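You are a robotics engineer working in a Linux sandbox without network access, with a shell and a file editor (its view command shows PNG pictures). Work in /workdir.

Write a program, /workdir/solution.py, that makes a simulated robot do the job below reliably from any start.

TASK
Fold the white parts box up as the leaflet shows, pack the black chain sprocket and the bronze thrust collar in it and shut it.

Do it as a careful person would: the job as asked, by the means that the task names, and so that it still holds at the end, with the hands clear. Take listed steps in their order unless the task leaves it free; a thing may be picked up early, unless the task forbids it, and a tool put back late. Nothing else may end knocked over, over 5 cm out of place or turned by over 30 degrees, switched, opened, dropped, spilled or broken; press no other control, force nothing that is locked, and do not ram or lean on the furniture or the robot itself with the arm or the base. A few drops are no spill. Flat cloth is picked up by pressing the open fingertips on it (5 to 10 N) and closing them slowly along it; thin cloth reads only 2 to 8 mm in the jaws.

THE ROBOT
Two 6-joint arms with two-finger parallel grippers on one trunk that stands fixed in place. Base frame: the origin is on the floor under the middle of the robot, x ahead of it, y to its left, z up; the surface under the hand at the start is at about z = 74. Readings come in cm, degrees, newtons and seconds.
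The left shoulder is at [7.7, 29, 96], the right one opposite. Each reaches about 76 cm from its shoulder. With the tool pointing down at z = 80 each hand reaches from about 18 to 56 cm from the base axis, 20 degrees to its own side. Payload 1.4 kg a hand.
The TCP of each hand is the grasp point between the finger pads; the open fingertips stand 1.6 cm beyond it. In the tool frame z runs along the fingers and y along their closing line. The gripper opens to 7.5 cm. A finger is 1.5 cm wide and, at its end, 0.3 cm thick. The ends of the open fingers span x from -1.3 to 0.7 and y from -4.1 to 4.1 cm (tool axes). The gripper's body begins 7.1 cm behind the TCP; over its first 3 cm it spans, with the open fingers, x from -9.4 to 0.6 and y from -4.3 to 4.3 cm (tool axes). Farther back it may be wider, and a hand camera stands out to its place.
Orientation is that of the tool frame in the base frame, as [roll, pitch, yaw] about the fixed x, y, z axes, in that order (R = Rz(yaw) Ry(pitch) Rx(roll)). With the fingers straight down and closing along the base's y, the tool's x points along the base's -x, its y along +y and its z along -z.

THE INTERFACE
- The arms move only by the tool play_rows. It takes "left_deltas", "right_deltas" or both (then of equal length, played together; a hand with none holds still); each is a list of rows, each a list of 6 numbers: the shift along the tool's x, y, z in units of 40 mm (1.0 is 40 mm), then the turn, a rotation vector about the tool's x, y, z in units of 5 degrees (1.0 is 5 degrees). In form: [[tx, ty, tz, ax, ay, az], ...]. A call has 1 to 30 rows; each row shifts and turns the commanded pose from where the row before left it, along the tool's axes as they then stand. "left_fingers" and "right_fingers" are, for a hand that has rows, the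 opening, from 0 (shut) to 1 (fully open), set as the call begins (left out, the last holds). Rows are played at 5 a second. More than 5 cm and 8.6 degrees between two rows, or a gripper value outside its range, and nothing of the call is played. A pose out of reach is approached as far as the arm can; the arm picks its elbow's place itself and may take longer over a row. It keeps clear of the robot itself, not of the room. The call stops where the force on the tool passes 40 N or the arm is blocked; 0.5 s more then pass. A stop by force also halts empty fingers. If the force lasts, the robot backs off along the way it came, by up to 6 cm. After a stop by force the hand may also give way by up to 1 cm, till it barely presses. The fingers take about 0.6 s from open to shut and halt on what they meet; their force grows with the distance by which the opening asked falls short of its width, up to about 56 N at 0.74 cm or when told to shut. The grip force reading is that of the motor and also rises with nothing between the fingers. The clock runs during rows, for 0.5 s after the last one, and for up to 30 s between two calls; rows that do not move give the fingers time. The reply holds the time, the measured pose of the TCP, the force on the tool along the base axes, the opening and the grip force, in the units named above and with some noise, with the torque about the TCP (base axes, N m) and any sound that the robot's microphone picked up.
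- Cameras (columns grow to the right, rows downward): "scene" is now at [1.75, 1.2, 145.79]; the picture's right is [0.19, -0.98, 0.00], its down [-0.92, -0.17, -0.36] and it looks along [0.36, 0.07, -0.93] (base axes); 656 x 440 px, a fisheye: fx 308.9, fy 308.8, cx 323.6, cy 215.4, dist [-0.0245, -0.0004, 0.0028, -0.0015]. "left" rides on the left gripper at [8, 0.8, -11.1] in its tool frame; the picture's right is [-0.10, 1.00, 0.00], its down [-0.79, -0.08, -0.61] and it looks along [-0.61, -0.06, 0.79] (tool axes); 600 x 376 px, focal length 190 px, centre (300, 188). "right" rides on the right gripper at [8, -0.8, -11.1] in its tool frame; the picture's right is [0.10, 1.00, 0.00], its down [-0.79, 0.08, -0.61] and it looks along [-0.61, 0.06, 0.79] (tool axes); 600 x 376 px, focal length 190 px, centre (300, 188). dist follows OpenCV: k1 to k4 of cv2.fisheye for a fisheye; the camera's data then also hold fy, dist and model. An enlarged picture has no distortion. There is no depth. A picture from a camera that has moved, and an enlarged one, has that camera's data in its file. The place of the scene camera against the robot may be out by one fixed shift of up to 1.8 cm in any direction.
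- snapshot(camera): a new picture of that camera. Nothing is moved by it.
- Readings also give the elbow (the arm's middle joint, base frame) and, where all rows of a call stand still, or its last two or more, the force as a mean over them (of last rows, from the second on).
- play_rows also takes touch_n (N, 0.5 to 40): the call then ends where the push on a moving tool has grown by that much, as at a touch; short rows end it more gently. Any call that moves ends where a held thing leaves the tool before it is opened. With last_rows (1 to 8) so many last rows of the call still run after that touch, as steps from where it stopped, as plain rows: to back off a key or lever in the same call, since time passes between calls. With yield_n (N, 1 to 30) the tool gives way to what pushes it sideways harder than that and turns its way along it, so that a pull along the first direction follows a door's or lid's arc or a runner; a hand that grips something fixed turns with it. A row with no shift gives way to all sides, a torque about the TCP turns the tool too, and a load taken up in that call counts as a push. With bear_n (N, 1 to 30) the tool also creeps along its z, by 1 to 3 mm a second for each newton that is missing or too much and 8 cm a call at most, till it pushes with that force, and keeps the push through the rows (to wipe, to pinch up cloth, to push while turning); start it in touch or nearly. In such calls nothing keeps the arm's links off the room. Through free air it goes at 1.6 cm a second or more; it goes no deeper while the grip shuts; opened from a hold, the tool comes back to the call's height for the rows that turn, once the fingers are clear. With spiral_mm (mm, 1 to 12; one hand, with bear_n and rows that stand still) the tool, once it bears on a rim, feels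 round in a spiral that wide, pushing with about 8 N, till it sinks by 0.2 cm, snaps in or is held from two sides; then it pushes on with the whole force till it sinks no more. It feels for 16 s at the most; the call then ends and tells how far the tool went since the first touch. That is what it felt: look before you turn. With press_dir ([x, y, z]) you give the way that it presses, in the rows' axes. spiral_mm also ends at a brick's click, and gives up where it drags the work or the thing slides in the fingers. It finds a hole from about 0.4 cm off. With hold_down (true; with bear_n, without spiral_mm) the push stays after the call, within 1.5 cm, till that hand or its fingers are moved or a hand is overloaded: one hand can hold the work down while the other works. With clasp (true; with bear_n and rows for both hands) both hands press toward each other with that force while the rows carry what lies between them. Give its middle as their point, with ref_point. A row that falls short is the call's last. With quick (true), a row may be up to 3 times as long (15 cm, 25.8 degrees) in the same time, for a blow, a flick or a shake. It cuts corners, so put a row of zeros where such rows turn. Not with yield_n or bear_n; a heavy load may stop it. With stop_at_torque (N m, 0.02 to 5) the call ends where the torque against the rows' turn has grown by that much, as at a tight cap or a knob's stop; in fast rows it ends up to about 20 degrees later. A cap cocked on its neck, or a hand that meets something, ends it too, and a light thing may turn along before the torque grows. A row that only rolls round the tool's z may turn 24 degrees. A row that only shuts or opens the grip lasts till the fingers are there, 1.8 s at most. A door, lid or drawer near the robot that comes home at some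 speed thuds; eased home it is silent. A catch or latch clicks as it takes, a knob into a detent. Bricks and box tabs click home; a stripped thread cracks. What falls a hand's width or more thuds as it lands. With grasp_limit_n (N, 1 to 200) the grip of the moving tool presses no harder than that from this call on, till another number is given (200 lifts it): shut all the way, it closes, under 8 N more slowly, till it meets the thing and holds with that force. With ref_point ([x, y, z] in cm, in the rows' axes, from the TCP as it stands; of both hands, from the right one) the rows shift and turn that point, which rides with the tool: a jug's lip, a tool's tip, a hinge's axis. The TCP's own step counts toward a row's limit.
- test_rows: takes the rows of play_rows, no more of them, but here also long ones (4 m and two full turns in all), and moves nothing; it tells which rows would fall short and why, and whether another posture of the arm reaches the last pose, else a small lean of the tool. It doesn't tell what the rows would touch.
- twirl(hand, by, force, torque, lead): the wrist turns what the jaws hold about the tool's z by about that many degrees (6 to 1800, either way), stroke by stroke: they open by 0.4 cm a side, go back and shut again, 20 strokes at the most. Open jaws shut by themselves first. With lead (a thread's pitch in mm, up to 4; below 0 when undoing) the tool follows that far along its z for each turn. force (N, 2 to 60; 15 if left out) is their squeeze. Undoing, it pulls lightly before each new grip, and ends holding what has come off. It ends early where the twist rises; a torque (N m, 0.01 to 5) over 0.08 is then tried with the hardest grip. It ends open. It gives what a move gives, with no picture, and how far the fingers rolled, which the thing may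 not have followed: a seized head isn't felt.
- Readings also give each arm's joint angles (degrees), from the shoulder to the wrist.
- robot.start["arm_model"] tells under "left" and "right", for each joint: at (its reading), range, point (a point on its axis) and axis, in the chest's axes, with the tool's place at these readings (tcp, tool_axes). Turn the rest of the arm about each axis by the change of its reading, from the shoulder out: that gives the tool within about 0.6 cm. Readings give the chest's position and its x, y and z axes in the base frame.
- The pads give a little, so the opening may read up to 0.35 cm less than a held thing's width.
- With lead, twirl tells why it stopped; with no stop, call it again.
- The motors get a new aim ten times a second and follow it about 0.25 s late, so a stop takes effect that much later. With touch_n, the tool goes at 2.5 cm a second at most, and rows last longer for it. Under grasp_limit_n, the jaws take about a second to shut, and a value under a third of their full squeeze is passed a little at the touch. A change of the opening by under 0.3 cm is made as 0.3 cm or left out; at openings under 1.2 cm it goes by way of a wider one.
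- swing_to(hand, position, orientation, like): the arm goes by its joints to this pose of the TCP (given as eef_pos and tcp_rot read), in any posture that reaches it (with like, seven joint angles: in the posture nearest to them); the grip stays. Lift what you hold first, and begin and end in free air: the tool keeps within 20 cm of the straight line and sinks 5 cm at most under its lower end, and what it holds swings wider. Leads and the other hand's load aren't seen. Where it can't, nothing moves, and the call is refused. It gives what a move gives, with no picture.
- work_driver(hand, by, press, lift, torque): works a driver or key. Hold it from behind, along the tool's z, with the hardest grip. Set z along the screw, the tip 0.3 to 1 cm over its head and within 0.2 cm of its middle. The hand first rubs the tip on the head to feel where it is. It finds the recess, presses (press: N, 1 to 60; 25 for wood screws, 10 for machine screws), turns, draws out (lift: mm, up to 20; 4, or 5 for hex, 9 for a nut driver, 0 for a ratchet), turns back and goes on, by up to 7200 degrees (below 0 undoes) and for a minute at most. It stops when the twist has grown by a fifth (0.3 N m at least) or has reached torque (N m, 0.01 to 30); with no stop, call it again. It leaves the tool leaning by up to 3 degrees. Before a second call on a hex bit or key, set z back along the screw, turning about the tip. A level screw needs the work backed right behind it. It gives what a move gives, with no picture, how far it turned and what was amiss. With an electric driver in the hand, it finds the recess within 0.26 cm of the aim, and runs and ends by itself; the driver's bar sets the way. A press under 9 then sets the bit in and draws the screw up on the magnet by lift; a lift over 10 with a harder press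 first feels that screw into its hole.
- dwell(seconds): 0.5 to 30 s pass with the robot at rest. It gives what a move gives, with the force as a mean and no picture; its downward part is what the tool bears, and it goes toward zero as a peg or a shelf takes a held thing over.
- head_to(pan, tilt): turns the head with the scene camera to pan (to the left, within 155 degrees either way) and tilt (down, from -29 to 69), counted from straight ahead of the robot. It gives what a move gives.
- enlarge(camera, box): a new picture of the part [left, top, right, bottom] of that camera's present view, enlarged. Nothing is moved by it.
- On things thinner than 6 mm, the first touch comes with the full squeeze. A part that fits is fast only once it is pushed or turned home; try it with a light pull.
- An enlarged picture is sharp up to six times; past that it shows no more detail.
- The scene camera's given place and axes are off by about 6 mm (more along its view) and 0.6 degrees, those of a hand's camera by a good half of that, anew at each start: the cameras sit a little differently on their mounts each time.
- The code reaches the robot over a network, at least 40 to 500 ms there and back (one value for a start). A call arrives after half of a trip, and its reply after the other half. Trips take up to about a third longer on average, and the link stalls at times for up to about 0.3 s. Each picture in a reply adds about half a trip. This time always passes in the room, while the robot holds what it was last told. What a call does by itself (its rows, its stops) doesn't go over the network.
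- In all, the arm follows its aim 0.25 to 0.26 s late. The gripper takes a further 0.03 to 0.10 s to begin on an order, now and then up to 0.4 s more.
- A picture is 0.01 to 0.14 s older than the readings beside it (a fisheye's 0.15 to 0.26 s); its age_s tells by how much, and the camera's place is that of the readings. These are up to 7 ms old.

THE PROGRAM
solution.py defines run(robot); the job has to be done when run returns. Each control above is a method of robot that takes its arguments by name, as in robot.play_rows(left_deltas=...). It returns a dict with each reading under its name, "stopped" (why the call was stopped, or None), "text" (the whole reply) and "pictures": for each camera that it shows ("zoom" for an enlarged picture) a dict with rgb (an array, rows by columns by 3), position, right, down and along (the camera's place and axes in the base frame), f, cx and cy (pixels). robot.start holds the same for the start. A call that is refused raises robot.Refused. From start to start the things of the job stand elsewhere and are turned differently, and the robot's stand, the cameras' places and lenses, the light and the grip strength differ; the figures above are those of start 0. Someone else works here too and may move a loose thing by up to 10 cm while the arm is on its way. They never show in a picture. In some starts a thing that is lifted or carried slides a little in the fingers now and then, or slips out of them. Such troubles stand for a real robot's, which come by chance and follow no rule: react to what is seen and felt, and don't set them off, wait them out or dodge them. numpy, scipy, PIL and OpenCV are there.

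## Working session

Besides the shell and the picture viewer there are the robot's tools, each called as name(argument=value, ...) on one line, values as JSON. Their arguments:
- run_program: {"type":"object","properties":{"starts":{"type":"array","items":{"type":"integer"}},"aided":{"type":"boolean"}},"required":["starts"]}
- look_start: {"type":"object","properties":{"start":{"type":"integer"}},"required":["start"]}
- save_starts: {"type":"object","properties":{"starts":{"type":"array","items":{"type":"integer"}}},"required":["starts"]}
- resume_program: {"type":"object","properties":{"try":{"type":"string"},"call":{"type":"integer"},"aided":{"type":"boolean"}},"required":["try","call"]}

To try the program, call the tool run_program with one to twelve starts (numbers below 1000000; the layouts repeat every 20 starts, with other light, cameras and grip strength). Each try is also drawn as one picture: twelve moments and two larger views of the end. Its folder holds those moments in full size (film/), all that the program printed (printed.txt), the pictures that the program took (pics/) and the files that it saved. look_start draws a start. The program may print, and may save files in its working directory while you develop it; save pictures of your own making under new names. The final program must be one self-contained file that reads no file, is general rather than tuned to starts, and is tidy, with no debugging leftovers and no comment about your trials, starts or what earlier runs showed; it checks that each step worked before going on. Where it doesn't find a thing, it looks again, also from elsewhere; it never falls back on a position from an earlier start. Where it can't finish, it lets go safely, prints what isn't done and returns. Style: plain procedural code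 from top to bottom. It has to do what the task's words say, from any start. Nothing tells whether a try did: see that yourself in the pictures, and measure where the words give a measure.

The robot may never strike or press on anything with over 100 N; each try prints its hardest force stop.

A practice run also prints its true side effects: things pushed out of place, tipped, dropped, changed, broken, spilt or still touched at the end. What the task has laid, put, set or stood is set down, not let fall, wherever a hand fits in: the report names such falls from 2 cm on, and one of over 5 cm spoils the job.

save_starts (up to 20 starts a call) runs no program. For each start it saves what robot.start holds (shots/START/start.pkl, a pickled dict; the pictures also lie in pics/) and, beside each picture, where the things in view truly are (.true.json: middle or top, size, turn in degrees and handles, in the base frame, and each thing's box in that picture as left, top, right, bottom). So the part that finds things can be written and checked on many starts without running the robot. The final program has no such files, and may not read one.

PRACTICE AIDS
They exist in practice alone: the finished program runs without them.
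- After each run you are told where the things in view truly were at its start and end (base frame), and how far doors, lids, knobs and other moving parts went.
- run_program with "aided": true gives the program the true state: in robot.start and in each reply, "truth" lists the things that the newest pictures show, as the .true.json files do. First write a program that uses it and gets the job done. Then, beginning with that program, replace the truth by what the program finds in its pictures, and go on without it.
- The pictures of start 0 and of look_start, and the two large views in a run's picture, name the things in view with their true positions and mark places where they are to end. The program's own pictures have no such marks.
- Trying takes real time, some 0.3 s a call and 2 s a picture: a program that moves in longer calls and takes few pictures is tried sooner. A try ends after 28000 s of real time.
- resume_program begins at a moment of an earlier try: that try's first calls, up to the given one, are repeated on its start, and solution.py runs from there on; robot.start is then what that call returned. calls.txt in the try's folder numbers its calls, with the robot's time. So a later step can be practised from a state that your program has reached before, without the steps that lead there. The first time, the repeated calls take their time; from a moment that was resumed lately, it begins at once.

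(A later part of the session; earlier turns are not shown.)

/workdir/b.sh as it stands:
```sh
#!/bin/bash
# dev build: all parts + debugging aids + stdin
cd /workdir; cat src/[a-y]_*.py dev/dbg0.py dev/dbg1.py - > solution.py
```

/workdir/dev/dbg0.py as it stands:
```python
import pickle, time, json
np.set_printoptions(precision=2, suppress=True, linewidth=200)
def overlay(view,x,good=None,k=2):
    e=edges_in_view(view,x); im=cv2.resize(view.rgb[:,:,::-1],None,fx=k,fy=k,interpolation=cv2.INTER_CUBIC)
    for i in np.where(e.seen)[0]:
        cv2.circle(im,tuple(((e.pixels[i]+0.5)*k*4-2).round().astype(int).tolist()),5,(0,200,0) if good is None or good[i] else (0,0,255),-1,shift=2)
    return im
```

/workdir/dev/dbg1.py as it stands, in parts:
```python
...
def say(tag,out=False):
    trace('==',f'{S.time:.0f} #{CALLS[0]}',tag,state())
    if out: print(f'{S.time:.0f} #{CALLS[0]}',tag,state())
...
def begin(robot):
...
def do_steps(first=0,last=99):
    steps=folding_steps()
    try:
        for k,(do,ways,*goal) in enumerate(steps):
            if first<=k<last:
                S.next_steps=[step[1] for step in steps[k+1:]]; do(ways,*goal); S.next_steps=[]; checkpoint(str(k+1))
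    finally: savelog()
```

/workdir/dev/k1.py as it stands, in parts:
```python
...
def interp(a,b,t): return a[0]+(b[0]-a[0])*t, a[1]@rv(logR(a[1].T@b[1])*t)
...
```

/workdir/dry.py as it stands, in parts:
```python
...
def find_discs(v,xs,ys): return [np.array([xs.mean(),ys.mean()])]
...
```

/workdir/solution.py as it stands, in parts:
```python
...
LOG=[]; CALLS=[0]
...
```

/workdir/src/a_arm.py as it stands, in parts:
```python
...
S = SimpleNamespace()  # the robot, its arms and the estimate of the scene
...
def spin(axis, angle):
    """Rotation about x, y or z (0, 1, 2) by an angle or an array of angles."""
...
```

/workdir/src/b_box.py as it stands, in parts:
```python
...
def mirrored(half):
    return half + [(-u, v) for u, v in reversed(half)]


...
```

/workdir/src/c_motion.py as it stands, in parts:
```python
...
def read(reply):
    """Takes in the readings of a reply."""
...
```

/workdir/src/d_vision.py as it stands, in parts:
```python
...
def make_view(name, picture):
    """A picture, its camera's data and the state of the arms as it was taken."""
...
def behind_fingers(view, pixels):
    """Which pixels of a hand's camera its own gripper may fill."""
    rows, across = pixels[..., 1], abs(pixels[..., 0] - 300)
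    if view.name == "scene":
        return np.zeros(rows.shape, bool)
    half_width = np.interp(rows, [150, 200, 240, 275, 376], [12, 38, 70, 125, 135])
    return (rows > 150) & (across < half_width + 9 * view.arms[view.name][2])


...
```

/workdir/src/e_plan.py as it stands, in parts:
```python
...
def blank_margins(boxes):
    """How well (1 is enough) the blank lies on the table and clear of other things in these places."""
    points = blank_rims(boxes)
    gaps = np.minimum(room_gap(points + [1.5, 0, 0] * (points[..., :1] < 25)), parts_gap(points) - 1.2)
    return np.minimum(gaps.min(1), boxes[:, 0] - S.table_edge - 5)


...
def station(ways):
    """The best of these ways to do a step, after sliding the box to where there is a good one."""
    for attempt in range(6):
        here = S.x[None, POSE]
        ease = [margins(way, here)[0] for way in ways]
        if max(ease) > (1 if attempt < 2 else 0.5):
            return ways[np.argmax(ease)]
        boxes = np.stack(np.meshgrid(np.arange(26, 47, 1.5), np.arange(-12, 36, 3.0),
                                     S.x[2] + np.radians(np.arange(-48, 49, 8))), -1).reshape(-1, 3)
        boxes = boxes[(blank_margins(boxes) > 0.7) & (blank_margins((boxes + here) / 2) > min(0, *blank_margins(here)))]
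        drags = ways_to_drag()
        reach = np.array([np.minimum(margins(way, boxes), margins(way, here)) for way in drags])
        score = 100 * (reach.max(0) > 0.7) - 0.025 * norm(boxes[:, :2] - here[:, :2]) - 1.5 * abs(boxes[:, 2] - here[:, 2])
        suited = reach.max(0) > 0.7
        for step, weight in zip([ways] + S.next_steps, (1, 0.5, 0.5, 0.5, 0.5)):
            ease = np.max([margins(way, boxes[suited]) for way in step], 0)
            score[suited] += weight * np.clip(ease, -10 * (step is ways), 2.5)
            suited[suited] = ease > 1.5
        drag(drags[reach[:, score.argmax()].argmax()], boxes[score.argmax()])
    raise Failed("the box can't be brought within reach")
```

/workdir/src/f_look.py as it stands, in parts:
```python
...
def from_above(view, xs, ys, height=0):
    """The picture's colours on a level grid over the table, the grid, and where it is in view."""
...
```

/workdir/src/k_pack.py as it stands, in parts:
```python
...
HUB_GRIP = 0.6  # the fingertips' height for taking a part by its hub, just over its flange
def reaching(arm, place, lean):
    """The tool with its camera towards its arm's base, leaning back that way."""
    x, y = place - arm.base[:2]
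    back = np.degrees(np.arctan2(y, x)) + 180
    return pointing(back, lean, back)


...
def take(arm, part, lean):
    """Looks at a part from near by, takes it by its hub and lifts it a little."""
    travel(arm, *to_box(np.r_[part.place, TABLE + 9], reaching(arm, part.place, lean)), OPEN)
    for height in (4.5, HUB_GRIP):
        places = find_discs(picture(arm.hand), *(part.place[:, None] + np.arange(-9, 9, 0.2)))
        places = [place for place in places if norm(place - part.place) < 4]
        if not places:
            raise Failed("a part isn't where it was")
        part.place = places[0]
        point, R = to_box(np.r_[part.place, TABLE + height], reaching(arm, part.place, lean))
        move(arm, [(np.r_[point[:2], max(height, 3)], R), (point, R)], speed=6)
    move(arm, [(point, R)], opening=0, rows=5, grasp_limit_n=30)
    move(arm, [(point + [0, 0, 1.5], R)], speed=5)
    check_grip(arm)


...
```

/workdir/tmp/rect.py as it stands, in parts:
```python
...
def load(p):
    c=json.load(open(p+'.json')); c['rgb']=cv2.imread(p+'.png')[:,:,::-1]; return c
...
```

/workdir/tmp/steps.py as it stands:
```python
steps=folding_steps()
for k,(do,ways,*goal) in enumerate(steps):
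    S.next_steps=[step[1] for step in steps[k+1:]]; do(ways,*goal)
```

```bash
cd /workdir; python3 - <<'EOF'
s=open('src/k_pack.py').read()
s=s.replace('''    """The tool with its camera towards its arm's base, leaning back that way."""
    x, y = place - arm.base[:2]
    back = np.degrees(np.arctan2(y, x)) + 180
''','''    """The tool leaning towards its camera, which faces the arm's base or, near the robot, the side."""
    x, y = place - arm.base[:2]
    back = np.degrees(np.arctan2(y, x)) + 180 + np.interp(x, [21, 27], [50, 0]) * arm.sign
''')
open('src/k_pack.py','w').write(s)
EOF
for n in 8 14 3; do python3 dry.py $n pass | tail -3; done; for n in 6 14 18; do echo == $n; python3 dry.py $n 2>&1 | tail -32 | cut -c1-150; done
```

```text
parts [[55.0, -3.0], [25.0, -20.0]] [[50.0, -28.0], [29.0, -28.0]] 70
parts [[24.0, -15.0], [48.0, -5.0]] [[50.0, -32.0], [40.0, -32.0]] 71
  TIGHT take 11 r arms/room/joint/table [24.8  0.4 52.8  2.6] {}
  TIGHT take 12 r arms/room/joint/table [24.7  0.4 50.1  3.4] {}
parts [[25.0, -1.0], [42.0, -21.0]] [[50.0, -33.0], [40.0, -33.0]] 71
== 6
parts [[34.0, -25.0], [52.0, -18.0]] [[50.0, -33.0], [40.0, -33.0]] 68
  drag r to [35. -9.] -8.0
105s 45 fold_flap inner r cpu 0.6
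165s 70 fold_flap ('side', 1) r cpu 0.1
  TIGHT bend 7 r arms/room/joint/table [27.9 -0.1 44.2  2.7] {}
  TIGHT bend 8 r arms/room/joint/table [29.2  0.4 49.8  3.2] {}
224s 94 fold_flap ('side', -1) r cpu 0.1
264s 109 fold_ear ('ear', -1, -1) r cpu 0.1
301s 123 fold_ear ('ear', 1, -1) r cpu 0.1
340s 138 fold_ear ('ear', -1, 1) l cpu 0.1
  drag r to [35. -0.] -8.0
398s 161 fold_ear ('ear', 1, 1) l cpu 1.1
  TIGHT hold_blank 4 l arms/room/joint/table [15.6  6.8 58.6  1.7] {('ear', 1, 1): -0.1}
  TIGHT roll_front 14 r arms/room/joint/table [ 6.   6.8 56.9  4.4] {('ear', 1, -1): -0.1}
  TIGHT roll_front 16 r arms/room/joint/table [37.1  7.3 46.7  4.5] {('ear', 1, -1): -0.5}
439s 180 roll_front inner r cpu 0.1
  drag l to [32.  0.] -8.0
516s 213 fold_flap ('wing', 1) l cpu 0.8
579s 237 fold_flap ('wing', -1) l cpu 0.1
  TIGHT prise 9 l arms/room/joint/table [39.1  7.1 42.   1.3] {('wing', 1): -0.4}
  TIGHT prise 10 l arms/room/joint/table [40.7  7.3 46.5  0.7] {('wing', 1): -0.4}
638s 261 fold_flap flap l cpu 0.1
== 14
parts [[24.0, -15.0], [48.0, -5.0]] [[50.0, -32.0], [40.0, -32.0]] 71
  drag r to [36.5 -9. ] -21.0
110s 45 fold_flap inner r cpu 0.7
170s 70 fold_flap ('side', 1) r cpu 0.1
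229s 94 fold_flap ('side', -1) r cpu 0.1
270s 109 fold_ear ('ear', -1, -1) r cpu 0.1
307s 123 fold_ear ('ear', 1, -1) r cpu 0.1
346s 138 fold_ear ('ear', -1, 1) l cpu 0.1
  drag r to [38.  6.] -21.0
406s 161 fold_ear ('ear', 1, 1) l cpu 1.6
  TIGHT hold_blank 4 l arms/room/joint/table [15.5 11.3 51.6  1.7] {('ear', 1, 1): -0.1}
  TIGHT roll_front 9 r arms/room/joint/table [17.   0.5 25.9  1.3] {}
  TIGHT roll_front 14 r arms/room/joint/table [ 6.1  7.9 54.5  4.4] {('ear', 1, -1): -0.1}
  TIGHT roll_front 16 r arms/room/joint/table [31.8  8.8 40.1  4.5] {('ear', 1, -1): -0.5}
447s 180 roll_front inner r cpu 0.1
  drag l to [29.  9.] -21.0
527s 213 fold_flap ('wing', 1) l cpu 1.1
586s 237 fold_flap ('wing', -1) l cpu 0.1
  TIGHT prise 9 l arms/room/joint/table [43.4  8.5 46.   1.3] {('wing', 1): -0.4}
  TIGHT prise 10 l arms/room/joint/table [44.8  9.1 51.   0.7] {('wing', 1): -0.4}
645s 261 fold_flap flap l cpu 0.1
== 18
parts [[38.0, -9.0], [51.0, -7.0]] [[50.0, -29.0], [40.0, -29.0]] 68
  drag l to [36.5 21. ] -160.0
107s 46 fold_flap inner l cpu 0.9
165s 70 fold_flap ('side', 1) l cpu 0.1
226s 95 fold_flap ('side', -1) l cpu 0.1
262s 109 fold_ear ('ear', -1, -1) l cpu 0.1
299s 123 fold_ear ('ear', 1, -1) l cpu 0.1
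  drag l to [35.  9.] -184.0
356s 146 fold_ear ('ear', -1, 1) r cpu 0.7
393s 160 fold_ear ('ear', 1, 1) r cpu 0.1
  TIGHT hold_blank 4 r arms/room/joint/table [15.7  5.  66.4  1.7] {('ear', -1, 1): -0.1}
  TIGHT roll_front 14 l arms/room/joint/table [ 5.9  8.8 54.1  4.4] {('ear', -1, -1): -0.1}
  TIGHT roll_front 16 l arms/room/joint/table [40.1  8.7 50.   4.5] {('ear', -1, -1): -0.5}
434s 179 roll_front inner l cpu 0.1
  drag l to [39.5  9. ] -192.0
511s 211 fold_flap ('wing', 1) r cpu 0.7
571s 236 fold_flap ('wing', -1) r cpu 0.1
  TIGHT prise 9 r arms/room/joint/table [34.9  6.8 11.   1.3] {('wing', -1): -0.4}
  TIGHT prise 10 r arms/room/joint/table [36.3  7.4 18.9  0.7] {('wing', -1): -0.4}
630s 260 fold_flap flap r cpu 0.1
```

```bash
cd /workdir; python3 - <<'EOF'
s=open('src/e_plan.py').read()
s=s.replace("""    return np.minimum(gaps.min(1), boxes[:, 0] - S.table_edge - 5)
""","""    spine = spin(2, boxes[:, None, 2])[..., :2, :2] @ np.array(mirrored([(7, -17), (7, 27)]))[..., None]
    on_table = spine[..., 0] + boxes[:, None, :2] - [S.table_edge, S.table_end]
    return np.minimum(gaps.min(1), on_table.min((1, 2)))
""")
s=s.replace("""        if max(ease) > (1 if attempt < 2 else 0.5):""","""        if min(max(ease), blank_margins(here)[0] + 1.5) > (1 if attempt < 2 else 0.5):""")
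open('src/e_plan.py','w').write(s)
EOF
for n in 0 4 8 11 12 9; do echo == $n; python3 dry.py $n 2>&1 | grep -v "TIGHT \(prise\|roll\|hold\)" | grep "drag\|TIGHT\|rror\|Failed\|flap flap" | cut -c1-150; done
./b.sh <<'EOF'
def run(robot):
    try:
        begin(robot); do_steps(0,8)
    except Failed as e: print('FAILED',e); say('failed',True)
    print('real',time.time()-T0)
EOF
python3 -c "import solution"
```

```text
== 0
  drag l to [35. 15.] 6.0
  TIGHT bend 7 l arms/room/joint/table [34.  -0.2 34.9  2.7] {}
  TIGHT bend 8 l arms/room/joint/table [35.2  0.3 34.9  3.2] {}
  drag l to [35. -9.] 6.0
  drag l to [35. 15.] 6.0
  drag l to [38. 15.] 6.0
660s 270 fold_flap flap l cpu 0.1
== 4
  drag l to [35. 15.] 1.0
  TIGHT bend 7 l arms/room/joint/table [35.1 -0.3 31.5  2.7] {}
  TIGHT bend 8 l arms/room/joint/table [36.2  0.1 31.5  3.2] {}
  drag l to [33.5  9. ] 1.0
  drag l to [36.5  9. ] 1.0
644s 264 fold_flap flap l cpu 0.1
== 8
  drag l to [35. 12.] 3.0
  TIGHT bend 7 l arms/room/joint/table [31.8 -0.3 39.2  2.7] {}
  TIGHT bend 8 l arms/room/joint/table [32.9  0.2 39.2  3.2] {}
  drag l to [35.  6.] 3.0
  drag l to [36.5  6. ] 3.0
644s 264 fold_flap flap l cpu 0.1
== 11
  drag l to [35. -9.] -17.0
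  drag l to [32. 18.] -1.0
  drag l to [35. 15.] -1.0
648s 262 fold_flap flap l cpu 0.1
== 12
  drag l to [36.5 15. ] 5.0
  drag l to [36.5  3. ] 5.0
  TIGHT bend 7 l arms/room/joint/table [42.7  0.2 17.2  2.7] {}
627s 256 fold_flap flap l cpu 0.1
== 9
  drag l to [36.5 15. ] 14.0
  drag l to [38. -3.] 14.0
  drag l to [35. 15.] 6.0
  drag l to [38. 15.] 6.0
661s 270 fold_flap flap l cpu 0.1
```

run_program(starts=[0,3,6,14,18], aided=true)

```text
start 0: the program ran to its end; ended at 55 s after 30 calls; force stops 0; side effects: order sprocket is still touched; picture: runs/036_start0/film.png
truly, at the start (base frame, cm): white parts box middle [39.0, 14.9, 74.1], turned 6.0 degrees; black chain sprocket middle [40.5, -20.7, 74.8], turned -58.0 degrees; white parts box inside top [39.0, 15.1, 74.3], turned 6.0 degrees; bronze thrust collar middle [61.5, -8.5, 74.8], turned -108.0 degrees; white parts box left side middle [28.7, 13.7, 74.1], turned to -0.0 degrees (shut 90.0, open 0.0); white parts box inner wall middle [40.9, -1.6, 74.1], turned to -0.0 degrees (shut 90.0, open 0.0); white parts box left front ear middle [29.8, 3.5, 74.1], turned to -0.0 degrees (shut 90.0, open 0.0); white parts box wall top middle [40.5, 1.5, 74.1], turned to -0.0 degrees (shut 90.0, open 0.0); white parts box left back ear middle [27.6, 23.9, 74.1], turned to 0.0 degrees (shut 90.0, open 0.0); white parts box front wall middle [40.2, 4.5, 74.1], turned to -0.0 degrees (shut 90.0, open 0.0); white parts box back wall middle [37.9, 25.3, 74.1], turned to -0.0 degrees (shut 90.0, open 0.0); white parts box right side middle [49.4, 16.0, 74.1], turned to -0.0 degrees (shut 90.0, open 0.0); white parts box right front ear middle [50.5, 5.8, 74.1], turned to -0.0 degrees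 (shut 90.0, open 0.0); white parts box left lid wing middle [27.5, 34.4, 74.1], turned to 0.0 degrees (shut 90.0, open 0.0); white parts box right back ear middle [48.2, 26.2, 74.1], turned to 0.0 degrees (shut 90.0, open 0.0); white parts box lid middle [36.8, 35.1, 74.1], turned to 0.0 degrees (shut 90.0, open 0.0)
truly, at the end (base frame, cm): white parts box middle [39.0, 14.9, 74.1], turned 6.0 degrees; black chain sprocket middle [40.9, -21.0, 74.8], turned -57.0 degrees; white parts box inside top [39.0, 15.1, 74.3], turned 6.0 degrees; bronze thrust collar middle [61.5, -8.5, 74.8], turned -108.0 degrees; white parts box inner wall middle [40.9, -1.6, 74.1], turned to -0.0 degrees (shut 90.0, open 0.0); white parts box wall top middle [40.5, 1.5, 74.1], turned to -0.0 degrees (shut 90.0, open 0.0); white parts box front wall middle [40.2, 4.5, 74.1], turned to -0.0 degrees (shut 90.0, open 0.0); white parts box left lid wing middle [27.5, 34.4, 74.1], turned to 0.0 degrees (shut 90.0, open 0.0); white parts box left front ear middle [29.8, 3.5, 74.1], turned to -0.0 degrees (shut 90.0, open 0.0); white parts box lid flap middle [35.7, 44.5, 74.1], turned to 0.0 degrees (shut 90.0, open 0.0); white parts box lid middle [36.8, 35.1, 74.1], turned to 0.0 degrees (shut 90.0, open 0.0); white parts box right front ear middle [50.5, 5.8, 74.1], turned to -0.0 degrees (shut 90.0, open 0.0); white parts box left back ear middle [27.6, 23.9, 74.1], turned to 0.0 degrees (shut 90.0, open 0.0); white parts box right lid wing middle [46.0, 36.4, 74.1], turned to 0.0 degrees (shut 90.0, open 0.0); white parts box back wall middle [37.9, 25.3, 74.1], turned to -0.0 degrees (shut 90.0, open 0.0); white parts box right back ear middle [48.2, 26.2, 74.1], turned to 0.0 degrees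 (shut 90.0, open 0.0)
truly, parts that move: white parts box left side turns from 90 (shut) to 0 (open) degrees: -0 at the start, -0 to -0 on the way, -0 at the end; white parts box inner wall turns from 90 (shut) to 0 (open) degrees: -0 at the start, -0 to -0 on the way, -0 at the end; white parts box left front ear turns from 90 (shut) to 0 (open) degrees: -0 at the start, -0 to -0 on the way, -0 at the end; white parts box wall top turns from 90 (shut) to 0 (open) degrees: -0 at the start, -0 to -0 on the way, -0 at the end; white parts box left back ear turns from 90 (shut) to 0 (open) degrees: 0 at the start, 0 to 0 on the way, 0 at the end; white parts box front wall turns from 90 (shut) to 0 (open) degrees: -0 at the start, -0 to -0 on the way, -0 at the end; white parts box back wall turns from 90 (shut) to 0 (open) degrees: -0 at the start, -0 to -0 on the way, -0 at the end; white parts box right side turns from 90 (shut) to 0 (open) degrees: -0 at the start, -0 to -0 on the way, -0 at the end
FAILED the right hand was stopped: stopped in row 1 (right hand): the held thing left the tool; the commanded pose is now the measured one
55 #30 failed  B[39.0, 14.9, 74.1],6,0
real 137.82288217544556

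start 3: the program ran to its end; ended at 58 s after 31 calls; force stops 0; side effects: none; picture: runs/036_start3/film.png
truly, at the start (base frame, cm): white parts box middle [38.8, 12.5, 74.1], turned 9.0 degrees; black chain sprocket middle [24.8, -1.0, 74.8], turned -110.0 degrees; white parts box inside top [38.7, 12.7, 74.3], turned 9.0 degrees; bronze thrust collar middle [42.0, -20.7, 74.8], turned -63.0 degrees; white parts box back wall middle [37.1, 22.8, 74.1], turned to -0.0 degrees (shut 90.0, open 0.0); white parts box left back ear middle [26.8, 20.9, 74.1], turned to 0.0 degrees (shut 90.0, open 0.0); white parts box lid middle [35.4, 32.6, 74.1], turned to 0.0 degrees (shut 90.0, open 0.0); white parts box left side middle [28.5, 10.8, 74.1], turned to -0.0 degrees (shut 90.0, open 0.0); white parts box left lid wing middle [26.2, 31.4, 74.1], turned to 0.0 degrees (shut 90.0, open 0.0); white parts box right back ear middle [47.3, 24.3, 74.1], turned to 0.0 degrees (shut 90.0, open 0.0); white parts box right lid wing middle [44.6, 34.4, 74.1], turned to 0.0 degrees (shut 90.0, open 0.0); white parts box right side middle [49.0, 14.2, 74.1], turned to -0.0 degrees (shut 90.0, open 0.0); white parts box lid flap middle [33.9, 41.9, 74.1], turned to 0.0 degrees (shut 90.0, open 0.0); white parts box front wall middle [40.5, 2.2, 74.1], turned to -0.0 degrees (shut 90.0, open 0.0); white parts box left front ear middle [30.2, 0.7, 74.1], turned to -0.0 degrees (shut 90.0, open 0.0); white parts box wall top middle [41.0, -0.8, 74.1], turned to -0.0 degrees (shut 90.0, open 0.0)
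truly, at the end (base frame, cm): white parts box middle [38.8, 12.5, 74.1], turned 9.0 degrees; black chain sprocket middle [24.8, -1.0, 74.8], turned -110.0 degrees; white parts box inside top [38.7, 12.7, 74.3], turned 9.0 degrees; bronze thrust collar middle [42.6, -20.9, 74.8], turned -65.0 degrees; white parts box inner wall middle [41.5, -3.8, 74.1], turned to -0.0 degrees (shut 90.0, open 0.0); white parts box wall top middle [41.0, -0.8, 74.1], turned to -0.0 degrees (shut 90.0, open 0.0); white parts box front wall middle [40.5, 2.2, 74.1], turned to -0.0 degrees (shut 90.0, open 0.0); white parts box left front ear middle [30.2, 0.7, 74.1], turned to -0.0 degrees (shut 90.0, open 0.0); white parts box lid flap middle [33.9, 41.9, 74.1], turned to 0.0 degrees (shut 90.0, open 0.0); white parts box left lid wing middle [26.2, 31.4, 74.1], turned to 0.0 degrees (shut 90.0, open 0.0); white parts box lid middle [35.4, 32.6, 74.1], turned to 0.0 degrees (shut 90.0, open 0.0); white parts box right front ear middle [50.7, 4.1, 74.1], turned to -0.0 degrees (shut 90.0, open 0.0); white parts box right lid wing middle [44.6, 34.4, 74.1], turned to 0.0 degrees (shut 90.0, open 0.0); white parts box left back ear middle [26.8, 20.9, 74.1], turned to 0.0 degrees (shut 90.0, open 0.0); white parts box back wall middle [37.1, 22.8, 74.1], turned to -0.0 degrees (shut 90.0, open 0.0); white parts box left side middle [28.5, 10.8, 74.1], turned to -0.0 degrees (shut 90.0, open 0.0)
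truly, parts that move: white parts box back wall turns from 90 (shut) to 0 (open) degrees: -0 at the start, -0 to -0 on the way, -0 at the end; white parts box left back ear turns from 90 (shut) to 0 (open) degrees: 0 at the start, 0 to 0 on the way, 0 at the end; white parts box lid turns from 90 (shut) to 0 (open) degrees: 0 at the start, 0 to 0 on the way, 0 at the end; white parts box left side turns from 90 (shut) to 0 (open) degrees: -0 at the start, -0 to -0 on the way, -0 at the end; white parts box left lid wing turns from 90 (shut) to 0 (open) degrees: 0 at the start, 0 to 0 on the way, 0 at the end; white parts box right back ear turns from 90 (shut) to 0 (open) degrees: 0 at the start, 0 to 0 on the way, 0 at the end; white parts box right lid wing turns from 90 (shut) to 0 (open) degrees: 0 at the start, 0 to 0 on the way, 0 at the end; white parts box right side turns from 90 (shut) to 0 (open) degrees: -0 at the start, -0 to -0 on the way, -0 at the end
FAILED the part isn't in the fingers
58 #31 failed  B[38.8, 12.5, 74.1],9,0
real 148.09373474121094

start 6: the program ran to its end; ended at 54 s after 28 calls; force stops 0; side effects: none; picture: runs/036_start6/film.png
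truly, at the start (base frame, cm): white parts box middle [39.1, 4.6, 74.1], turned 0.0 degrees; black chain sprocket middle [34.1, -24.8, 74.8], turned -45.0 degrees; white parts box inside top [39.1, 4.8, 74.3], turned 0.0 degrees; bronze thrust collar middle [52.1, -18.4, 74.8], turned 160.0 degrees; white parts box left side middle [28.7, 4.6, 74.1], turned to -0.0 degrees (shut 90.0, open 0.0); white parts box left back ear middle [28.7, 14.9, 74.1], turned to 0.0 degrees (shut 90.0, open 0.0); white parts box back wall middle [39.1, 15.0, 74.1], turned to -0.0 degrees (shut 90.0, open 0.0); white parts box left front ear middle [28.7, -5.6, 74.1], turned to -0.0 degrees (shut 90.0, open 0.0); white parts box front wall middle [39.1, -5.8, 74.1], turned to -0.0 degrees (shut 90.0, open 0.0); white parts box right side middle [49.5, 4.6, 74.1], turned to -0.0 degrees (shut 90.0, open 0.0); white parts box left lid wing middle [29.9, 25.3, 74.1], turned to 0.0 degrees (shut 90.0, open 0.0); white parts box wall top middle [39.1, -8.9, 74.1], turned to -0.0 degrees (shut 90.0, open 0.0); white parts box lid middle [39.2, 24.9, 74.1], turned to 0.0 degrees (shut 90.0, open 0.0); white parts box right back ear middle [49.5, 14.8, 74.1], turned to 0.0 degrees (shut 90.0, open 0.0); white parts box inner wall middle [39.1, -12.0, 74.1], turned to -0.0 degrees (shut 90.0, open 0.0); white parts box right front ear middle [49.5, -5.7, 74.1], turned to -0.0 degrees (shut 90.0, open 0.0)
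truly, at the end (base frame, cm): white parts box middle [39.1, 4.6, 74.1], turned 0.0 degrees; black chain sprocket middle [34.1, -24.8, 74.8], turned -45.0 degrees; white parts box inside top [39.1, 4.8, 74.3], turned 0.0 degrees; bronze thrust collar middle [52.1, -18.4, 74.8], turned 160.0 degrees; white parts box inner wall middle [39.1, -12.0, 74.1], turned to -0.0 degrees (shut 90.0, open 0.0); white parts box wall top middle [39.1, -8.9, 74.1], turned to -0.0 degrees (shut 90.0, open 0.0); white parts box left front ear middle [28.7, -5.6, 74.1], turned to -0.0 degrees (shut 90.0, open 0.0); white parts box front wall middle [39.1, -5.8, 74.1], turned to -0.0 degrees (shut 90.0, open 0.0); white parts box right front ear middle [49.5, -5.7, 74.1], turned to -0.0 degrees (shut 90.0, open 0.0); white parts box lid flap middle [39.2, 34.4, 74.1], turned to 0.0 degrees (shut 90.0, open 0.0); white parts box left lid wing middle [29.9, 25.3, 74.1], turned to 0.0 degrees (shut 90.0, open 0.0); white parts box left side middle [28.7, 4.6, 74.1], turned to -0.0 degrees (shut 90.0, open 0.0); white parts box lid middle [39.2, 24.9, 74.1], turned to 0.0 degrees (shut 90.0, open 0.0); white parts box right side middle [49.5, 4.6, 74.1], turned to -0.0 degrees (shut 90.0, open 0.0); white parts box left back ear middle [28.7, 14.9, 74.1], turned to 0.0 degrees (shut 90.0, open 0.0); white parts box right lid wing middle [48.5, 25.2, 74.1], turned to 0.0 degrees (shut 90.0, open 0.0)
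truly, parts that move: white parts box left side turns from 90 (shut) to 0 (open) degrees: -0 at the start, -0 to -0 on the way, -0 at the end; white parts box left back ear turns from 90 (shut) to 0 (open) degrees: 0 at the start, 0 to 0 on the way, 0 at the end; white parts box back wall turns from 90 (shut) to 0 (open) degrees: -0 at the start, -0 to -0 on the way, -0 at the end; white parts box left front ear turns from 90 (shut) to 0 (open) degrees: -0 at the start, -0 to -0 on the way, -0 at the end; white parts box front wall turns from 90 (shut) to 0 (open) degrees: -0 at the start, -0 to -0 on the way, -0 at the end; white parts box right side turns from 90 (shut) to 0 (open) degrees: -0 at the start, -0 to -0 on the way, -0 at the end; white parts box left lid wing turns from 90 (shut) to 0 (open) degrees: 0 at the start, 0 to 0 on the way, 0 at the end; white parts box wall top turns from 90 (shut) to 0 (open) degrees: -0 at the start, -0 to -0 on the way, -0 at the end
FAILED a part isn't where it was
53 #28 failed  B[39.1, 4.6, 74.1],0,0
real 133.41370177268982

start 14: the program ran to its end; ended at 50 s after 28 calls; force stops 0; side effects: none; picture: runs/036_start14/film.png
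truly, at the start (base frame, cm): white parts box middle [32.9, 12.2, 74.1], turned -37.0 degrees; black chain sprocket middle [24.3, -14.6, 74.8], turned -173.0 degrees; white parts box inside top [33.0, 12.3, 74.3], turned -37.0 degrees; bronze thrust collar middle [48.2, -5.2, 74.8], turned 149.0 degrees; white parts box back wall middle [39.1, 20.5, 74.1], turned to -0.0 degrees (shut 90.0, open 0.0); white parts box left back ear middle [30.8, 26.7, 74.1], turned to 0.0 degrees (shut 90.0, open 0.0); white parts box lid middle [45.1, 28.4, 74.1], turned to 0.0 degrees (shut 90.0, open 0.0); white parts box right back ear middle [47.3, 14.1, 74.1], turned to 0.0 degrees (shut 90.0, open 0.0); white parts box left side middle [24.5, 18.5, 74.1], turned to -0.0 degrees (shut 90.0, open 0.0); white parts box left lid wing middle [37.9, 34.3, 74.1], turned to 0.0 degrees (shut 90.0, open 0.0); white parts box right front ear middle [34.9, -2.3, 74.1], turned to -0.0 degrees (shut 90.0, open 0.0); white parts box right side middle [41.2, 5.9, 74.1], turned to -0.0 degrees (shut 90.0, open 0.0); white parts box right lid wing middle [52.7, 23.0, 74.1], turned to 0.0 degrees (shut 90.0, open 0.0); white parts box inner wall middle [22.8, -1.0, 74.1], turned to -0.0 degrees (shut 90.0, open 0.0); white parts box wall top middle [24.7, 1.4, 74.1], turned to -0.0 degrees (shut 90.0, open 0.0); white parts box front wall middle [26.6, 3.9, 74.1], turned to -0.0 degrees (shut 90.0, open 0.0)
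truly, at the end (base frame, cm): white parts box middle [32.9, 12.2, 74.1], turned -37.0 degrees; black chain sprocket middle [24.3, -14.6, 74.8], turned -173.0 degrees; white parts box inside top [33.0, 12.3, 74.3], turned -37.0 degrees; bronze thrust collar middle [48.2, -5.2, 74.8], turned 149.0 degrees; white parts box inner wall middle [22.8, -1.0, 74.1], turned to -0.0 degrees (shut 90.0, open 0.0); white parts box wall top middle [24.7, 1.4, 74.1], turned to -0.0 degrees (shut 90.0, open 0.0); white parts box right front ear middle [34.9, -2.3, 74.1], turned to -0.0 degrees (shut 90.0, open 0.0); white parts box front wall middle [26.6, 3.9, 74.1], turned to -0.0 degrees (shut 90.0, open 0.0); white parts box left front ear middle [18.4, 10.3, 74.1], turned to -0.0 degrees (shut 90.0, open 0.0); white parts box right side middle [41.2, 5.9, 74.1], turned to -0.0 degrees (shut 90.0, open 0.0); white parts box left lid wing middle [37.9, 34.3, 74.1], turned to 0.0 degrees (shut 90.0, open 0.0); white parts box left back ear middle [30.8, 26.7, 74.1], turned to 0.0 degrees (shut 90.0, open 0.0); white parts box lid middle [45.1, 28.4, 74.1], turned to 0.0 degrees (shut 90.0, open 0.0); white parts box left side middle [24.5, 18.5, 74.1], turned to -0.0 degrees (shut 90.0, open 0.0); white parts box back wall middle [39.1, 20.5, 74.1], turned to -0.0 degrees (shut 90.0, open 0.0); white parts box lid flap middle [50.8, 35.9, 74.1], turned to 0.0 degrees (shut 90.0, open 0.0)
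truly, parts that move: white parts box back wall turns from 90 (shut) to 0 (open) degrees: -0 at the start, -0 to -0 on the way, -0 at the end; white parts box left back ear turns from 90 (shut) to 0 (open) degrees: 0 at the start, 0 to 0 on the way, 0 at the end; white parts box lid turns from 90 (shut) to 0 (open) degrees: 0 at the start, 0 to 0 on the way, 0 at the end; white parts box right back ear turns from 90 (shut) to 0 (open) degrees: 0 at the start, 0 to 0 on the way, 0 at the end; white parts box left side turns from 90 (shut) to 0 (open) degrees: -0 at the start, -0 to -0 on the way, -0 at the end; white parts box left lid wing turns from 90 (shut) to 0 (open) degrees: 0 at the start, 0 to 0 on the way, 0 at the end; white parts box right front ear turns from 90 (shut) to 0 (open) degrees: -0 at the start, -0 to -0 on the way, -0 at the end; white parts box right side turns from 90 (shut) to 0 (open) degrees: -0 at the start, -0 to -0 on the way, -0 at the end
FAILED a part isn't where it was
50 #28 failed  B[32.9, 12.2, 74.1],-37,0
real 129.9526789188385

start 18: the program ran to its end; ended at 49 s after 28 calls; force stops 0; side effects: none; picture: runs/036_start18/film.png
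truly, at the start (base frame, cm): white parts box middle [28.8, 29.9, 74.1], turned -160.0 degrees; black chain sprocket middle [38.2, -8.7, 74.8], turned 78.0 degrees; white parts box inside top [28.9, 29.7, 74.3], turned -160.0 degrees; bronze thrust collar middle [50.9, -7.2, 74.8], turned -3.0 degrees; white parts box back wall middle [32.3, 20.1, 74.1], turned to -0.0 degrees (shut 90.0, open 0.0); white parts box right side middle [19.0, 26.4, 74.1], turned to -0.0 degrees (shut 90.0, open 0.0); white parts box left side middle [38.7, 33.4, 74.1], turned to -0.0 degrees (shut 90.0, open 0.0); white parts box right back ear middle [22.5, 16.7, 74.1], turned to 0.0 degrees (shut 90.0, open 0.0); white parts box left back ear middle [42.1, 23.7, 74.1], turned to 0.0 degrees (shut 90.0, open 0.0); white parts box front wall middle [25.3, 39.7, 74.1], turned to -0.0 degrees (shut 90.0, open 0.0); white parts box wall top middle [24.3, 42.6, 74.1], turned to -0.0 degrees (shut 90.0, open 0.0); white parts box left front ear middle [35.2, 43.0, 74.1], turned to -0.0 degrees (shut 90.0, open 0.0); white parts box lid middle [35.7, 10.7, 74.1], turned to 0.0 degrees (shut 90.0, open 0.0); white parts box inner wall middle [23.3, 45.5, 74.1], turned to -0.0 degrees (shut 90.0, open 0.0); white parts box right lid wing middle [27.0, 7.3, 74.1], turned to 0.0 degrees (shut 90.0, open 0.0); white parts box left lid wing middle [44.5, 13.6, 74.1], turned to 0.0 degrees (shut 90.0, open 0.0)
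truly, at the end (base frame, cm): white parts box middle [28.8, 29.9, 74.1], turned -160.0 degrees; black chain sprocket middle [38.2, -8.7, 74.8], turned 78.0 degrees; white parts box inside top [28.9, 29.7, 74.3], turned -160.0 degrees; bronze thrust collar middle [50.9, -7.2, 74.8], turned -3.0 degrees; white parts box lid flap middle [38.8, 1.9, 74.1], turned to 0.0 degrees (shut 90.0, open 0.0); white parts box right lid wing middle [27.0, 7.3, 74.1], turned to 0.0 degrees (shut 90.0, open 0.0); white parts box lid middle [35.7, 10.7, 74.1], turned to 0.0 degrees (shut 90.0, open 0.0); white parts box left lid wing middle [44.5, 13.6, 74.1], turned to 0.0 degrees (shut 90.0, open 0.0); white parts box front wall middle [25.3, 39.7, 74.1], turned to -0.0 degrees (shut 90.0, open 0.0); white parts box wall top middle [24.3, 42.6, 74.1], turned to -0.0 degrees (shut 90.0, open 0.0); white parts box inner wall middle [23.3, 45.5, 74.1], turned to -0.0 degrees (shut 90.0, open 0.0); white parts box left front ear middle [35.2, 43.0, 74.1], turned to -0.0 degrees (shut 90.0, open 0.0); white parts box left side middle [38.7, 33.4, 74.1], turned to -0.0 degrees (shut 90.0, open 0.0); white parts box right front ear middle [15.6, 36.0, 74.1], turned to -0.0 degrees (shut 90.0, open 0.0); white parts box back wall middle [32.3, 20.1, 74.1], turned to -0.0 degrees (shut 90.0, open 0.0); white parts box right back ear middle [22.5, 16.7, 74.1], turned to 0.0 degrees (shut 90.0, open 0.0)
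truly, parts that move: white parts box back wall turns from 90 (shut) to 0 (open) degrees: -0 at the start, -0 to -0 on the way, -0 at the end; white parts box right side turns from 90 (shut) to 0 (open) degrees: -0 at the start, -0 to -0 on the way, -0 at the end; white parts box left side turns from 90 (shut) to 0 (open) degrees: -0 at the start, -0 to -0 on the way, -0 at the end; white parts box right back ear turns from 90 (shut) to 0 (open) degrees: 0 at the start, 0 to 0 on the way, 0 at the end; white parts box left back ear turns from 90 (shut) to 0 (open) degrees: 0 at the start, 0 to 0 on the way, 0 at the end; white parts box front wall turns from 90 (shut) to 0 (open) degrees: -0 at the start, -0 to -0 on the way, -0 at the end; white parts box wall top turns from 90 (shut) to 0 (open) degrees: -0 at the start, -0 to -0 on the way, -0 at the end; white parts box left front ear turns from 90 (shut) to 0 (open) degrees: -0 at the start, -0 to -0 on the way, -0 at the end
FAILED a part isn't where it was
49 #28 failed  B[28.8, 29.9, 74.1],-160,0
real 125.25037980079651
```

```bash
cd /workdir; for n in 0 3; do grep -v "glide\|park\|calibrate:" runs/036_start$n/trace.txt | cut -c1-170 | sed 's/B\[.*//' ; done; for n in 6 14 18; do grep "look\|room\|RESET\|take" runs/036_start$n/trace.txt | cut -c1-150| sed 's/B\[.*//'; done
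python3 - <<'EOF'
import cv2,glob,numpy as np
ims=[]
for n in (0,3,6,14,18):
    f=sorted(glob.glob(f'runs/036_start{n}/pics/*right.png'))[-1]; ims.append(cv2.imread(f)[40:300,100:500])
ims.append(cv2.resize(cv2.imread('runs/036_start0/film/'+sorted(__import__('os').listdir('runs/036_start0/film'))[-1]),(400,260)))
cv2.imwrite('tmp/a.png',np.vstack([np.hstack(ims[:3]),np.hstack(ims[3:])]))
EOF
```

```text
  look 0 #4 s ok=True 271/1.00 dpose [0.1 0. ] 0.5 {} 0.1s  
  look 1 #8 l ok=True 187/1.00 dpose [0.8 0.1] 0.4 {} 0.2s  
  look 2 #10 l ok=True 80/1.00 dpose [ 0.9 -0.1] 0.5 {} 0.2s  
  look 3 #12 l ok=True 149/1.00 dpose [ 0.9 -0. ] 0.5 {} 0.1s  
  look 4 #14 l ok=True 79/1.00 dpose [0.9 0.1] 0.4 {} 0.1s  
  look 5 #17 r ok=True 171/1.00 dpose [1.  0.2] 0.7 {} 0.2s  
  look 6 #19 r ok=True 31/1.00 dpose [1.  0.2] 0.7 {} 0.3s  
  look 7 #21 r ok=True 183/1.00 dpose [0.9 0.1] 0.7 {} 0.1s  
  look 8 #23 r ok=True 59/1.00 dpose [ 0.9 -0. ] 0.4 {} 0.1s  
room 24.0 -39.5 [67.   25.75 74.  ] 22.30548 [ 0.07 -1.    0.  ] [array([ 40.29, -20.7 ]), array([61.29, -8.45])] [[40.5, -20.7], [61.5, -8.5]]
mount [ 0.2   0.46 -0.22] [-0.13 -0.29 -0.35] [ 0.54 -1.17 -0.64 -1.09  1.83  0.5 ]
mount [-0.03  0.05 -0.02] [0.04 0.21 0.21] [-0.06 -1.72  0.7  -2.12  0.89  3.56]
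#25 travel:9 r [ -3.5 -35.4   9. ] d [-0.2  0.5 -0.1] F [-5. -1. -0.] op 7.49 g 0   
#27 take:10 r [ -3.  -35.8   4.5] d [0.1 0.  0.2] F [ 1. -0.  1.] op 7.49 g 0   
#29 take:10 r [ -4.4 -36.3   0.6] d [0.1 0.1 0.1] F [-0.  1.  2.] op 7.49 g 0   
  >> stopped in row 1 (right hand): the held thing left the tool; the commanded pose is now the measured one
#30 take:11 r [ -5.  -36.3   0.7] d [0. 0. 0.] F [-1.  1.  2.] op 0.00 g 1 STOP  
== 55 #30 failed  
  look 0 #4 s ok=True 277/1.00 dpose [1.5 0.3] 0.6 {} 0.1s  
  look 1 #8 l ok=True 183/0.99 dpose [0.  0.1] 0.8 {} 0.3s  
  look 2 #10 l ok=True 81/1.00 dpose [-0.5  0.2] 0.9 {} 0.2s  
  look 3 #12 l ok=True 127/1.00 dpose [-0.6  0.2] 0.9 {} 0.1s  
  look 4 #14 l ok=True 88/0.98 dpose [-0.8  0.1] 1.0 {} 0.1s  
  look 5 #17 r ok=True 148/0.91 dpose [-0.5  0.5] 1.6 {} 0.2s  
  look 6 #19 r ok=True 50/1.00 dpose [-0.5  0.6] 1.6 {} 0.2s  
  look 7 #21 r ok=True 128/0.72 dpose [-0.5  0.6] 1.6 {} 0.1s  
  look 8 #23 r ok=True 75/1.00 dpose [-0.5  0.6] 1.5 {} 0.1s  
room 21.0 -39.0 [59.75 21.25 74.  ] 22.751507 [-0.01 -1.    0.  ] [array([ 43.39, -20.35]), array([26.19, -0.95])] [[24.8, -1.0], [42.0, -20.7]]
mount [0.08 0.22 0.17] [-0.07  0.04 -0.27] [-1.63 -1.04  0.29  1.71 -0.6  -0.76]
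mount [-0.04  0.35  0.31] [ 0.17 -0.07 -0.2 ] [ 1.39 -1.71  0.6  -1.22  1.54  2.74]
#25 travel:9 r [ -1.1 -33.8   9. ] d [-0.3  0.4 -0. ] F [-6. -1. -0.] op 7.51 g 0   
#27 take:10 r [ -2.3 -33.5   4.5] d [-0.  -0.1  0.2] F [ 0. -1.  1.] op 7.51 g 0   
#29 take:10 r [ -4.1 -34.    0.6] d [-0.2  0.1  0.1] F [-2. -1.  1.] op 7.51 g 0   
#30 take:11 r [ -4.1 -34.    0.6] d [-0.6  0.2  0.2] F [1. 1. 5.] op 0.00 g 2   
#31 take:12 r [ -4.1 -34.    2.1] d [-0.2  0.2 -0.3] F [-1.  0. -3.] op 0.00 g 3   
== 58 #31 failed  
  look 0 #4 s ok=True 277/1.00 dpose [-1.2 -0.6] -0.3 {} 0.2s  
  look 1 #8 l ok=True 180/0.98 dpose [-0.2 -0.4] -0.5 {} 0.3s  
  look 2 #10 l ok=True 83/1.00 dpose [-0.2 -0.6] -0.5 {} 0.2s  
  look 3 #12 l ok=True 144/1.00 dpose [-0.1 -0.7] -0.5 {} 0.1s  
  look 4 #14 l ok=True 76/1.00 dpose [-0.1 -0.7] -0.6 {} 0.1s  
  look 5 #17 r ok=True 177/1.00 dpose [ 0.2 -0.3] -0.2 {} 0.3s  
  look 6 #19 r ok=True 89/1.00 dpose [ 0.2 -0.3] -0.2 {} 0.2s  
  look 7 #21 r ok=True 176/1.00 dpose [ 0.3 -0.2] -0.1 {} 0.1s  
  look 8 #23 r ok=True 85/1.00 dpose [ 0.4 -0.2] -0.1 {} 0.1s  
room 17.5 -50.0 [54.75 16.5  74.  ] 22.683628 [ 0.13 -0.99  0.  ] [array([ 32.53, -25.32]), array([ 50.42, -19.08])] [[34.1, -24.8], [52.1, -18.4]]
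#27 take:10 r [ -6.5 -30.3   4.5] d [-0.   0.2 -0. ] F [0. 0. 2.] op 7.50 g 0   
  look 0 #4 s ok=True 239/0.87 dpose [-0.4  0.3] -0.5 {} 0.1s  
  look 1 #8 l ok=True 138/1.00 dpose [0.2 0.3] -0.6 {} 0.3s  
  look 2 #10 l ok=True 88/1.00 dpose [0.2 0.3] -0.6 {} 0.2s  
  look 3 #12 l ok=True 112/1.00 dpose [0.2 0.1] -0.5 {} 0.1s  
  look 4 #14 l ok=True 75/0.99 dpose [0.2 0.1] -0.5 {} 0.1s  
  look 5 #17 r ok=True 135/1.00 dpose [-0.  -0.1] -0.9 {} 0.2s  
  look 6 #19 r ok=True 43/1.00 dpose [-0.  -0.1] -0.8 {} 0.2s  
  look 7 #21 r ok=True 142/1.00 dpose [-0.  -0.1] -0.8 {} 0.1s  
  look 8 #23 r ok=True 66/1.00 dpose [-0.  -0.3] -0.8 {} 0.1s  
room 18.5 -39.0 [60.75  9.75 74.  ] 22.594296 [-0.18 -0.98  0.  ] [array([ 23.53, -14.34]), array([47.39, -5.06])] [[24.3, -14.6], [48.2, -5.2]]
#27 take:10 r [  9.4 -26.3   4.5] d [-0.1 -0.1 -0.2] F [-0.  0.  2.] op 7.50 g 0   
  look 0 #4 s ok=True 218/0.80 dpose [ 0.4 -0.3] -0.8 {} 0.3s  
  look 1 #8 l ok=True 136/1.00 dpose [0.6 0.3] -0.8 {} 0.2s  
  look 2 #10 l ok=True 46/1.00 dpose [0.5 0. ] -0.7 {} 0.1s  
  look 3 #12 l ok=True 119/0.98 dpose [0.5 0.2] -0.8 {} 0.1s  
  look 4 #14 l ok=True 51/0.96 dpose [0.5 0.1] -0.7 {} 0.1s  
  look 5 #17 r ok=True 124/1.00 dpose [0.5 0.1] -0.6 {} 0.1s  
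  look 6 #19 r ok=False 0/0.00 dpose [0.5 0.1] -0.6 {} 0.2s  
VISION RESET
  look 7 #21 r ok=True 126/1.00 dpose [0.2 0.1] -0.2 {} 0.1s  
  look 8 #23 r ok=True 27/1.00 dpose [0.1 0.1] -0.3 {} 0.1s  
room 19.0 -35.0 [61.   22.75 74.  ] 22.550243 [ 0.17 -0.99  0.  ] [array([37.98, -9.18]), array([50.62, -7.81])] [[38.2, -8.7], [50.9, -7.2]]
#27 take:10 r [ 5.  40.1  4.5] d [ 0.  -0.2  0.1] F [-0. -1.  1.] op 7.50 g 0   
```

View /workdir/tmp/a.png

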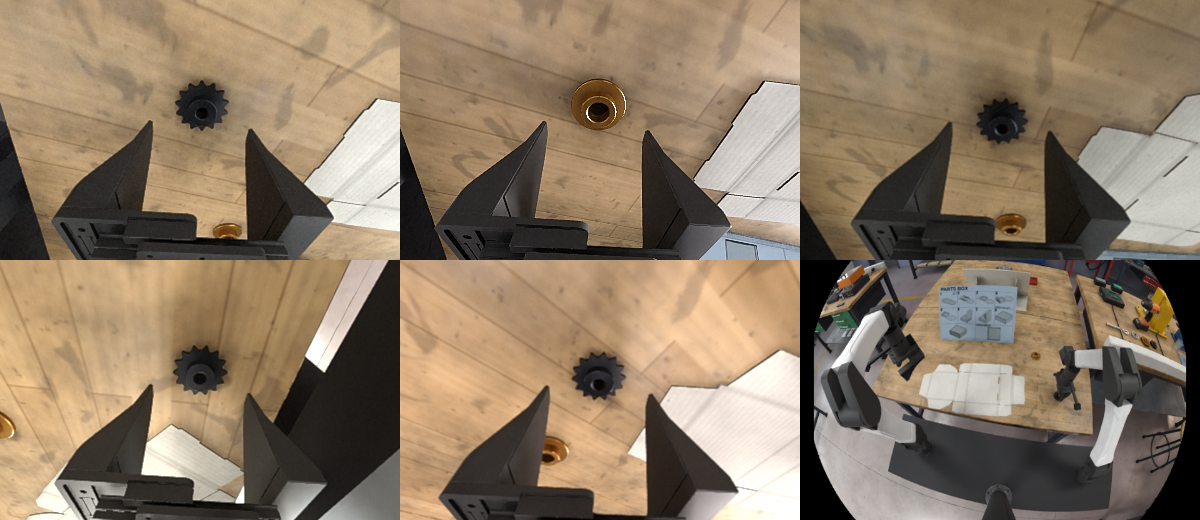

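```bash
cd /workdir; python3 - <<'EOF'
s=open('src/d_vision.py').read()
s=s.replace("""    return (rows > 150) & (across < half_width + 9 * view.arms[view.name][2])
""","""    opening = view.arms[view.name][2]
    between = (rows < 238) & (across < 6.3 * opening - 8)
    return (rows > 150) & (across < half_width + 9 * opening) & ~between
""")
open('src/d_vision.py','w').write(s)
s=open('src/k_pack.py').read()
s=s.replace("for height in (4.5, HUB_GRIP):","for height in (6, HUB_GRIP):")
open('src/k_pack.py','w').write(s)
EOF
cat > tmp/f2.py <<'EOF'
import sys,json,pickle,glob,time
src=''.join(open(f).read() for f in sorted(glob.glob('src/[a-y]_*.py'))); exec(compile(src,'SRC','exec')); exec(open('dev/dbg0.py').read())
ims=[]
for n,P in ((0,(40.5,-20.7)),(3,(42,-20.7)),(6,(34.1,-24.8)),(14,(24.3,-14.6)),(18,(38.2,-8.7))):
    S.arms,LOG,S.table_edge=pickle.load(open(f'runs/036_start{n}/log.pkl','rb')); v0,S.x=LOG[-1][:2]
    for f in sorted(glob.glob(f'runs/036_start{n}/pics/*right.png'))[-2:]:
        j=json.load(open(f[:-3]+'json')); j['rgb']=cv2.imread(f)[:,:,::-1].copy(); v=make_view('right',j)
        camera_pose=lambda view,x:(view.p,view.R,None); v.arms={'right':(0,0,7.5)}
        xs,ys=np.array(P)[:,None]+np.arange(-9,9,.2); D=find_discs(v,xs,ys); print(n,[(d-P).round(2) for d in D],end=' ')
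        im=from_above(v,xs,ys,.5)[0].clip(0,255).astype(np.uint8)[:,:,::-1]; im=cv2.resize(im,None,fx=2,fy=2)
        for d in D: cv2.circle(im,(int((d[1]-ys[0])*10+1),int((d[0]-xs[0])*10+1)),28,(0,255,0))
        ims.append(im)
cv2.imwrite('tmp/a.png',np.vstack([np.hstack(ims[::2]),np.hstack(ims[1::2])]))
EOF
python3 tmp/f2.py
```

```text
0 [array([-0.17, -0.06])] 0 [array([-0.17, -0.31])] 3 [array([-0.1 , -0.29])] 3 [array([-0.09, -0.26])] 6 [array([-0.17,  0.48])] 6 [array([-0.08,  0.18])] 14 [array([-0.53,  1.23])] 14 [array([-0.34,  0.94])] 18 [array([0.12, 0.45])] 18 [array([0.22, 0.27])] 
```

```bash
cd /workdir; ./b.sh <<'EOF'
def run(robot):
    try:
        begin(robot); do_steps(0,8)
    except Failed as e: print('FAILED',e); say('failed',True)
    print('real',time.time()-T0)
EOF
python3 -c "import solution"
```

```text
(no output)
```

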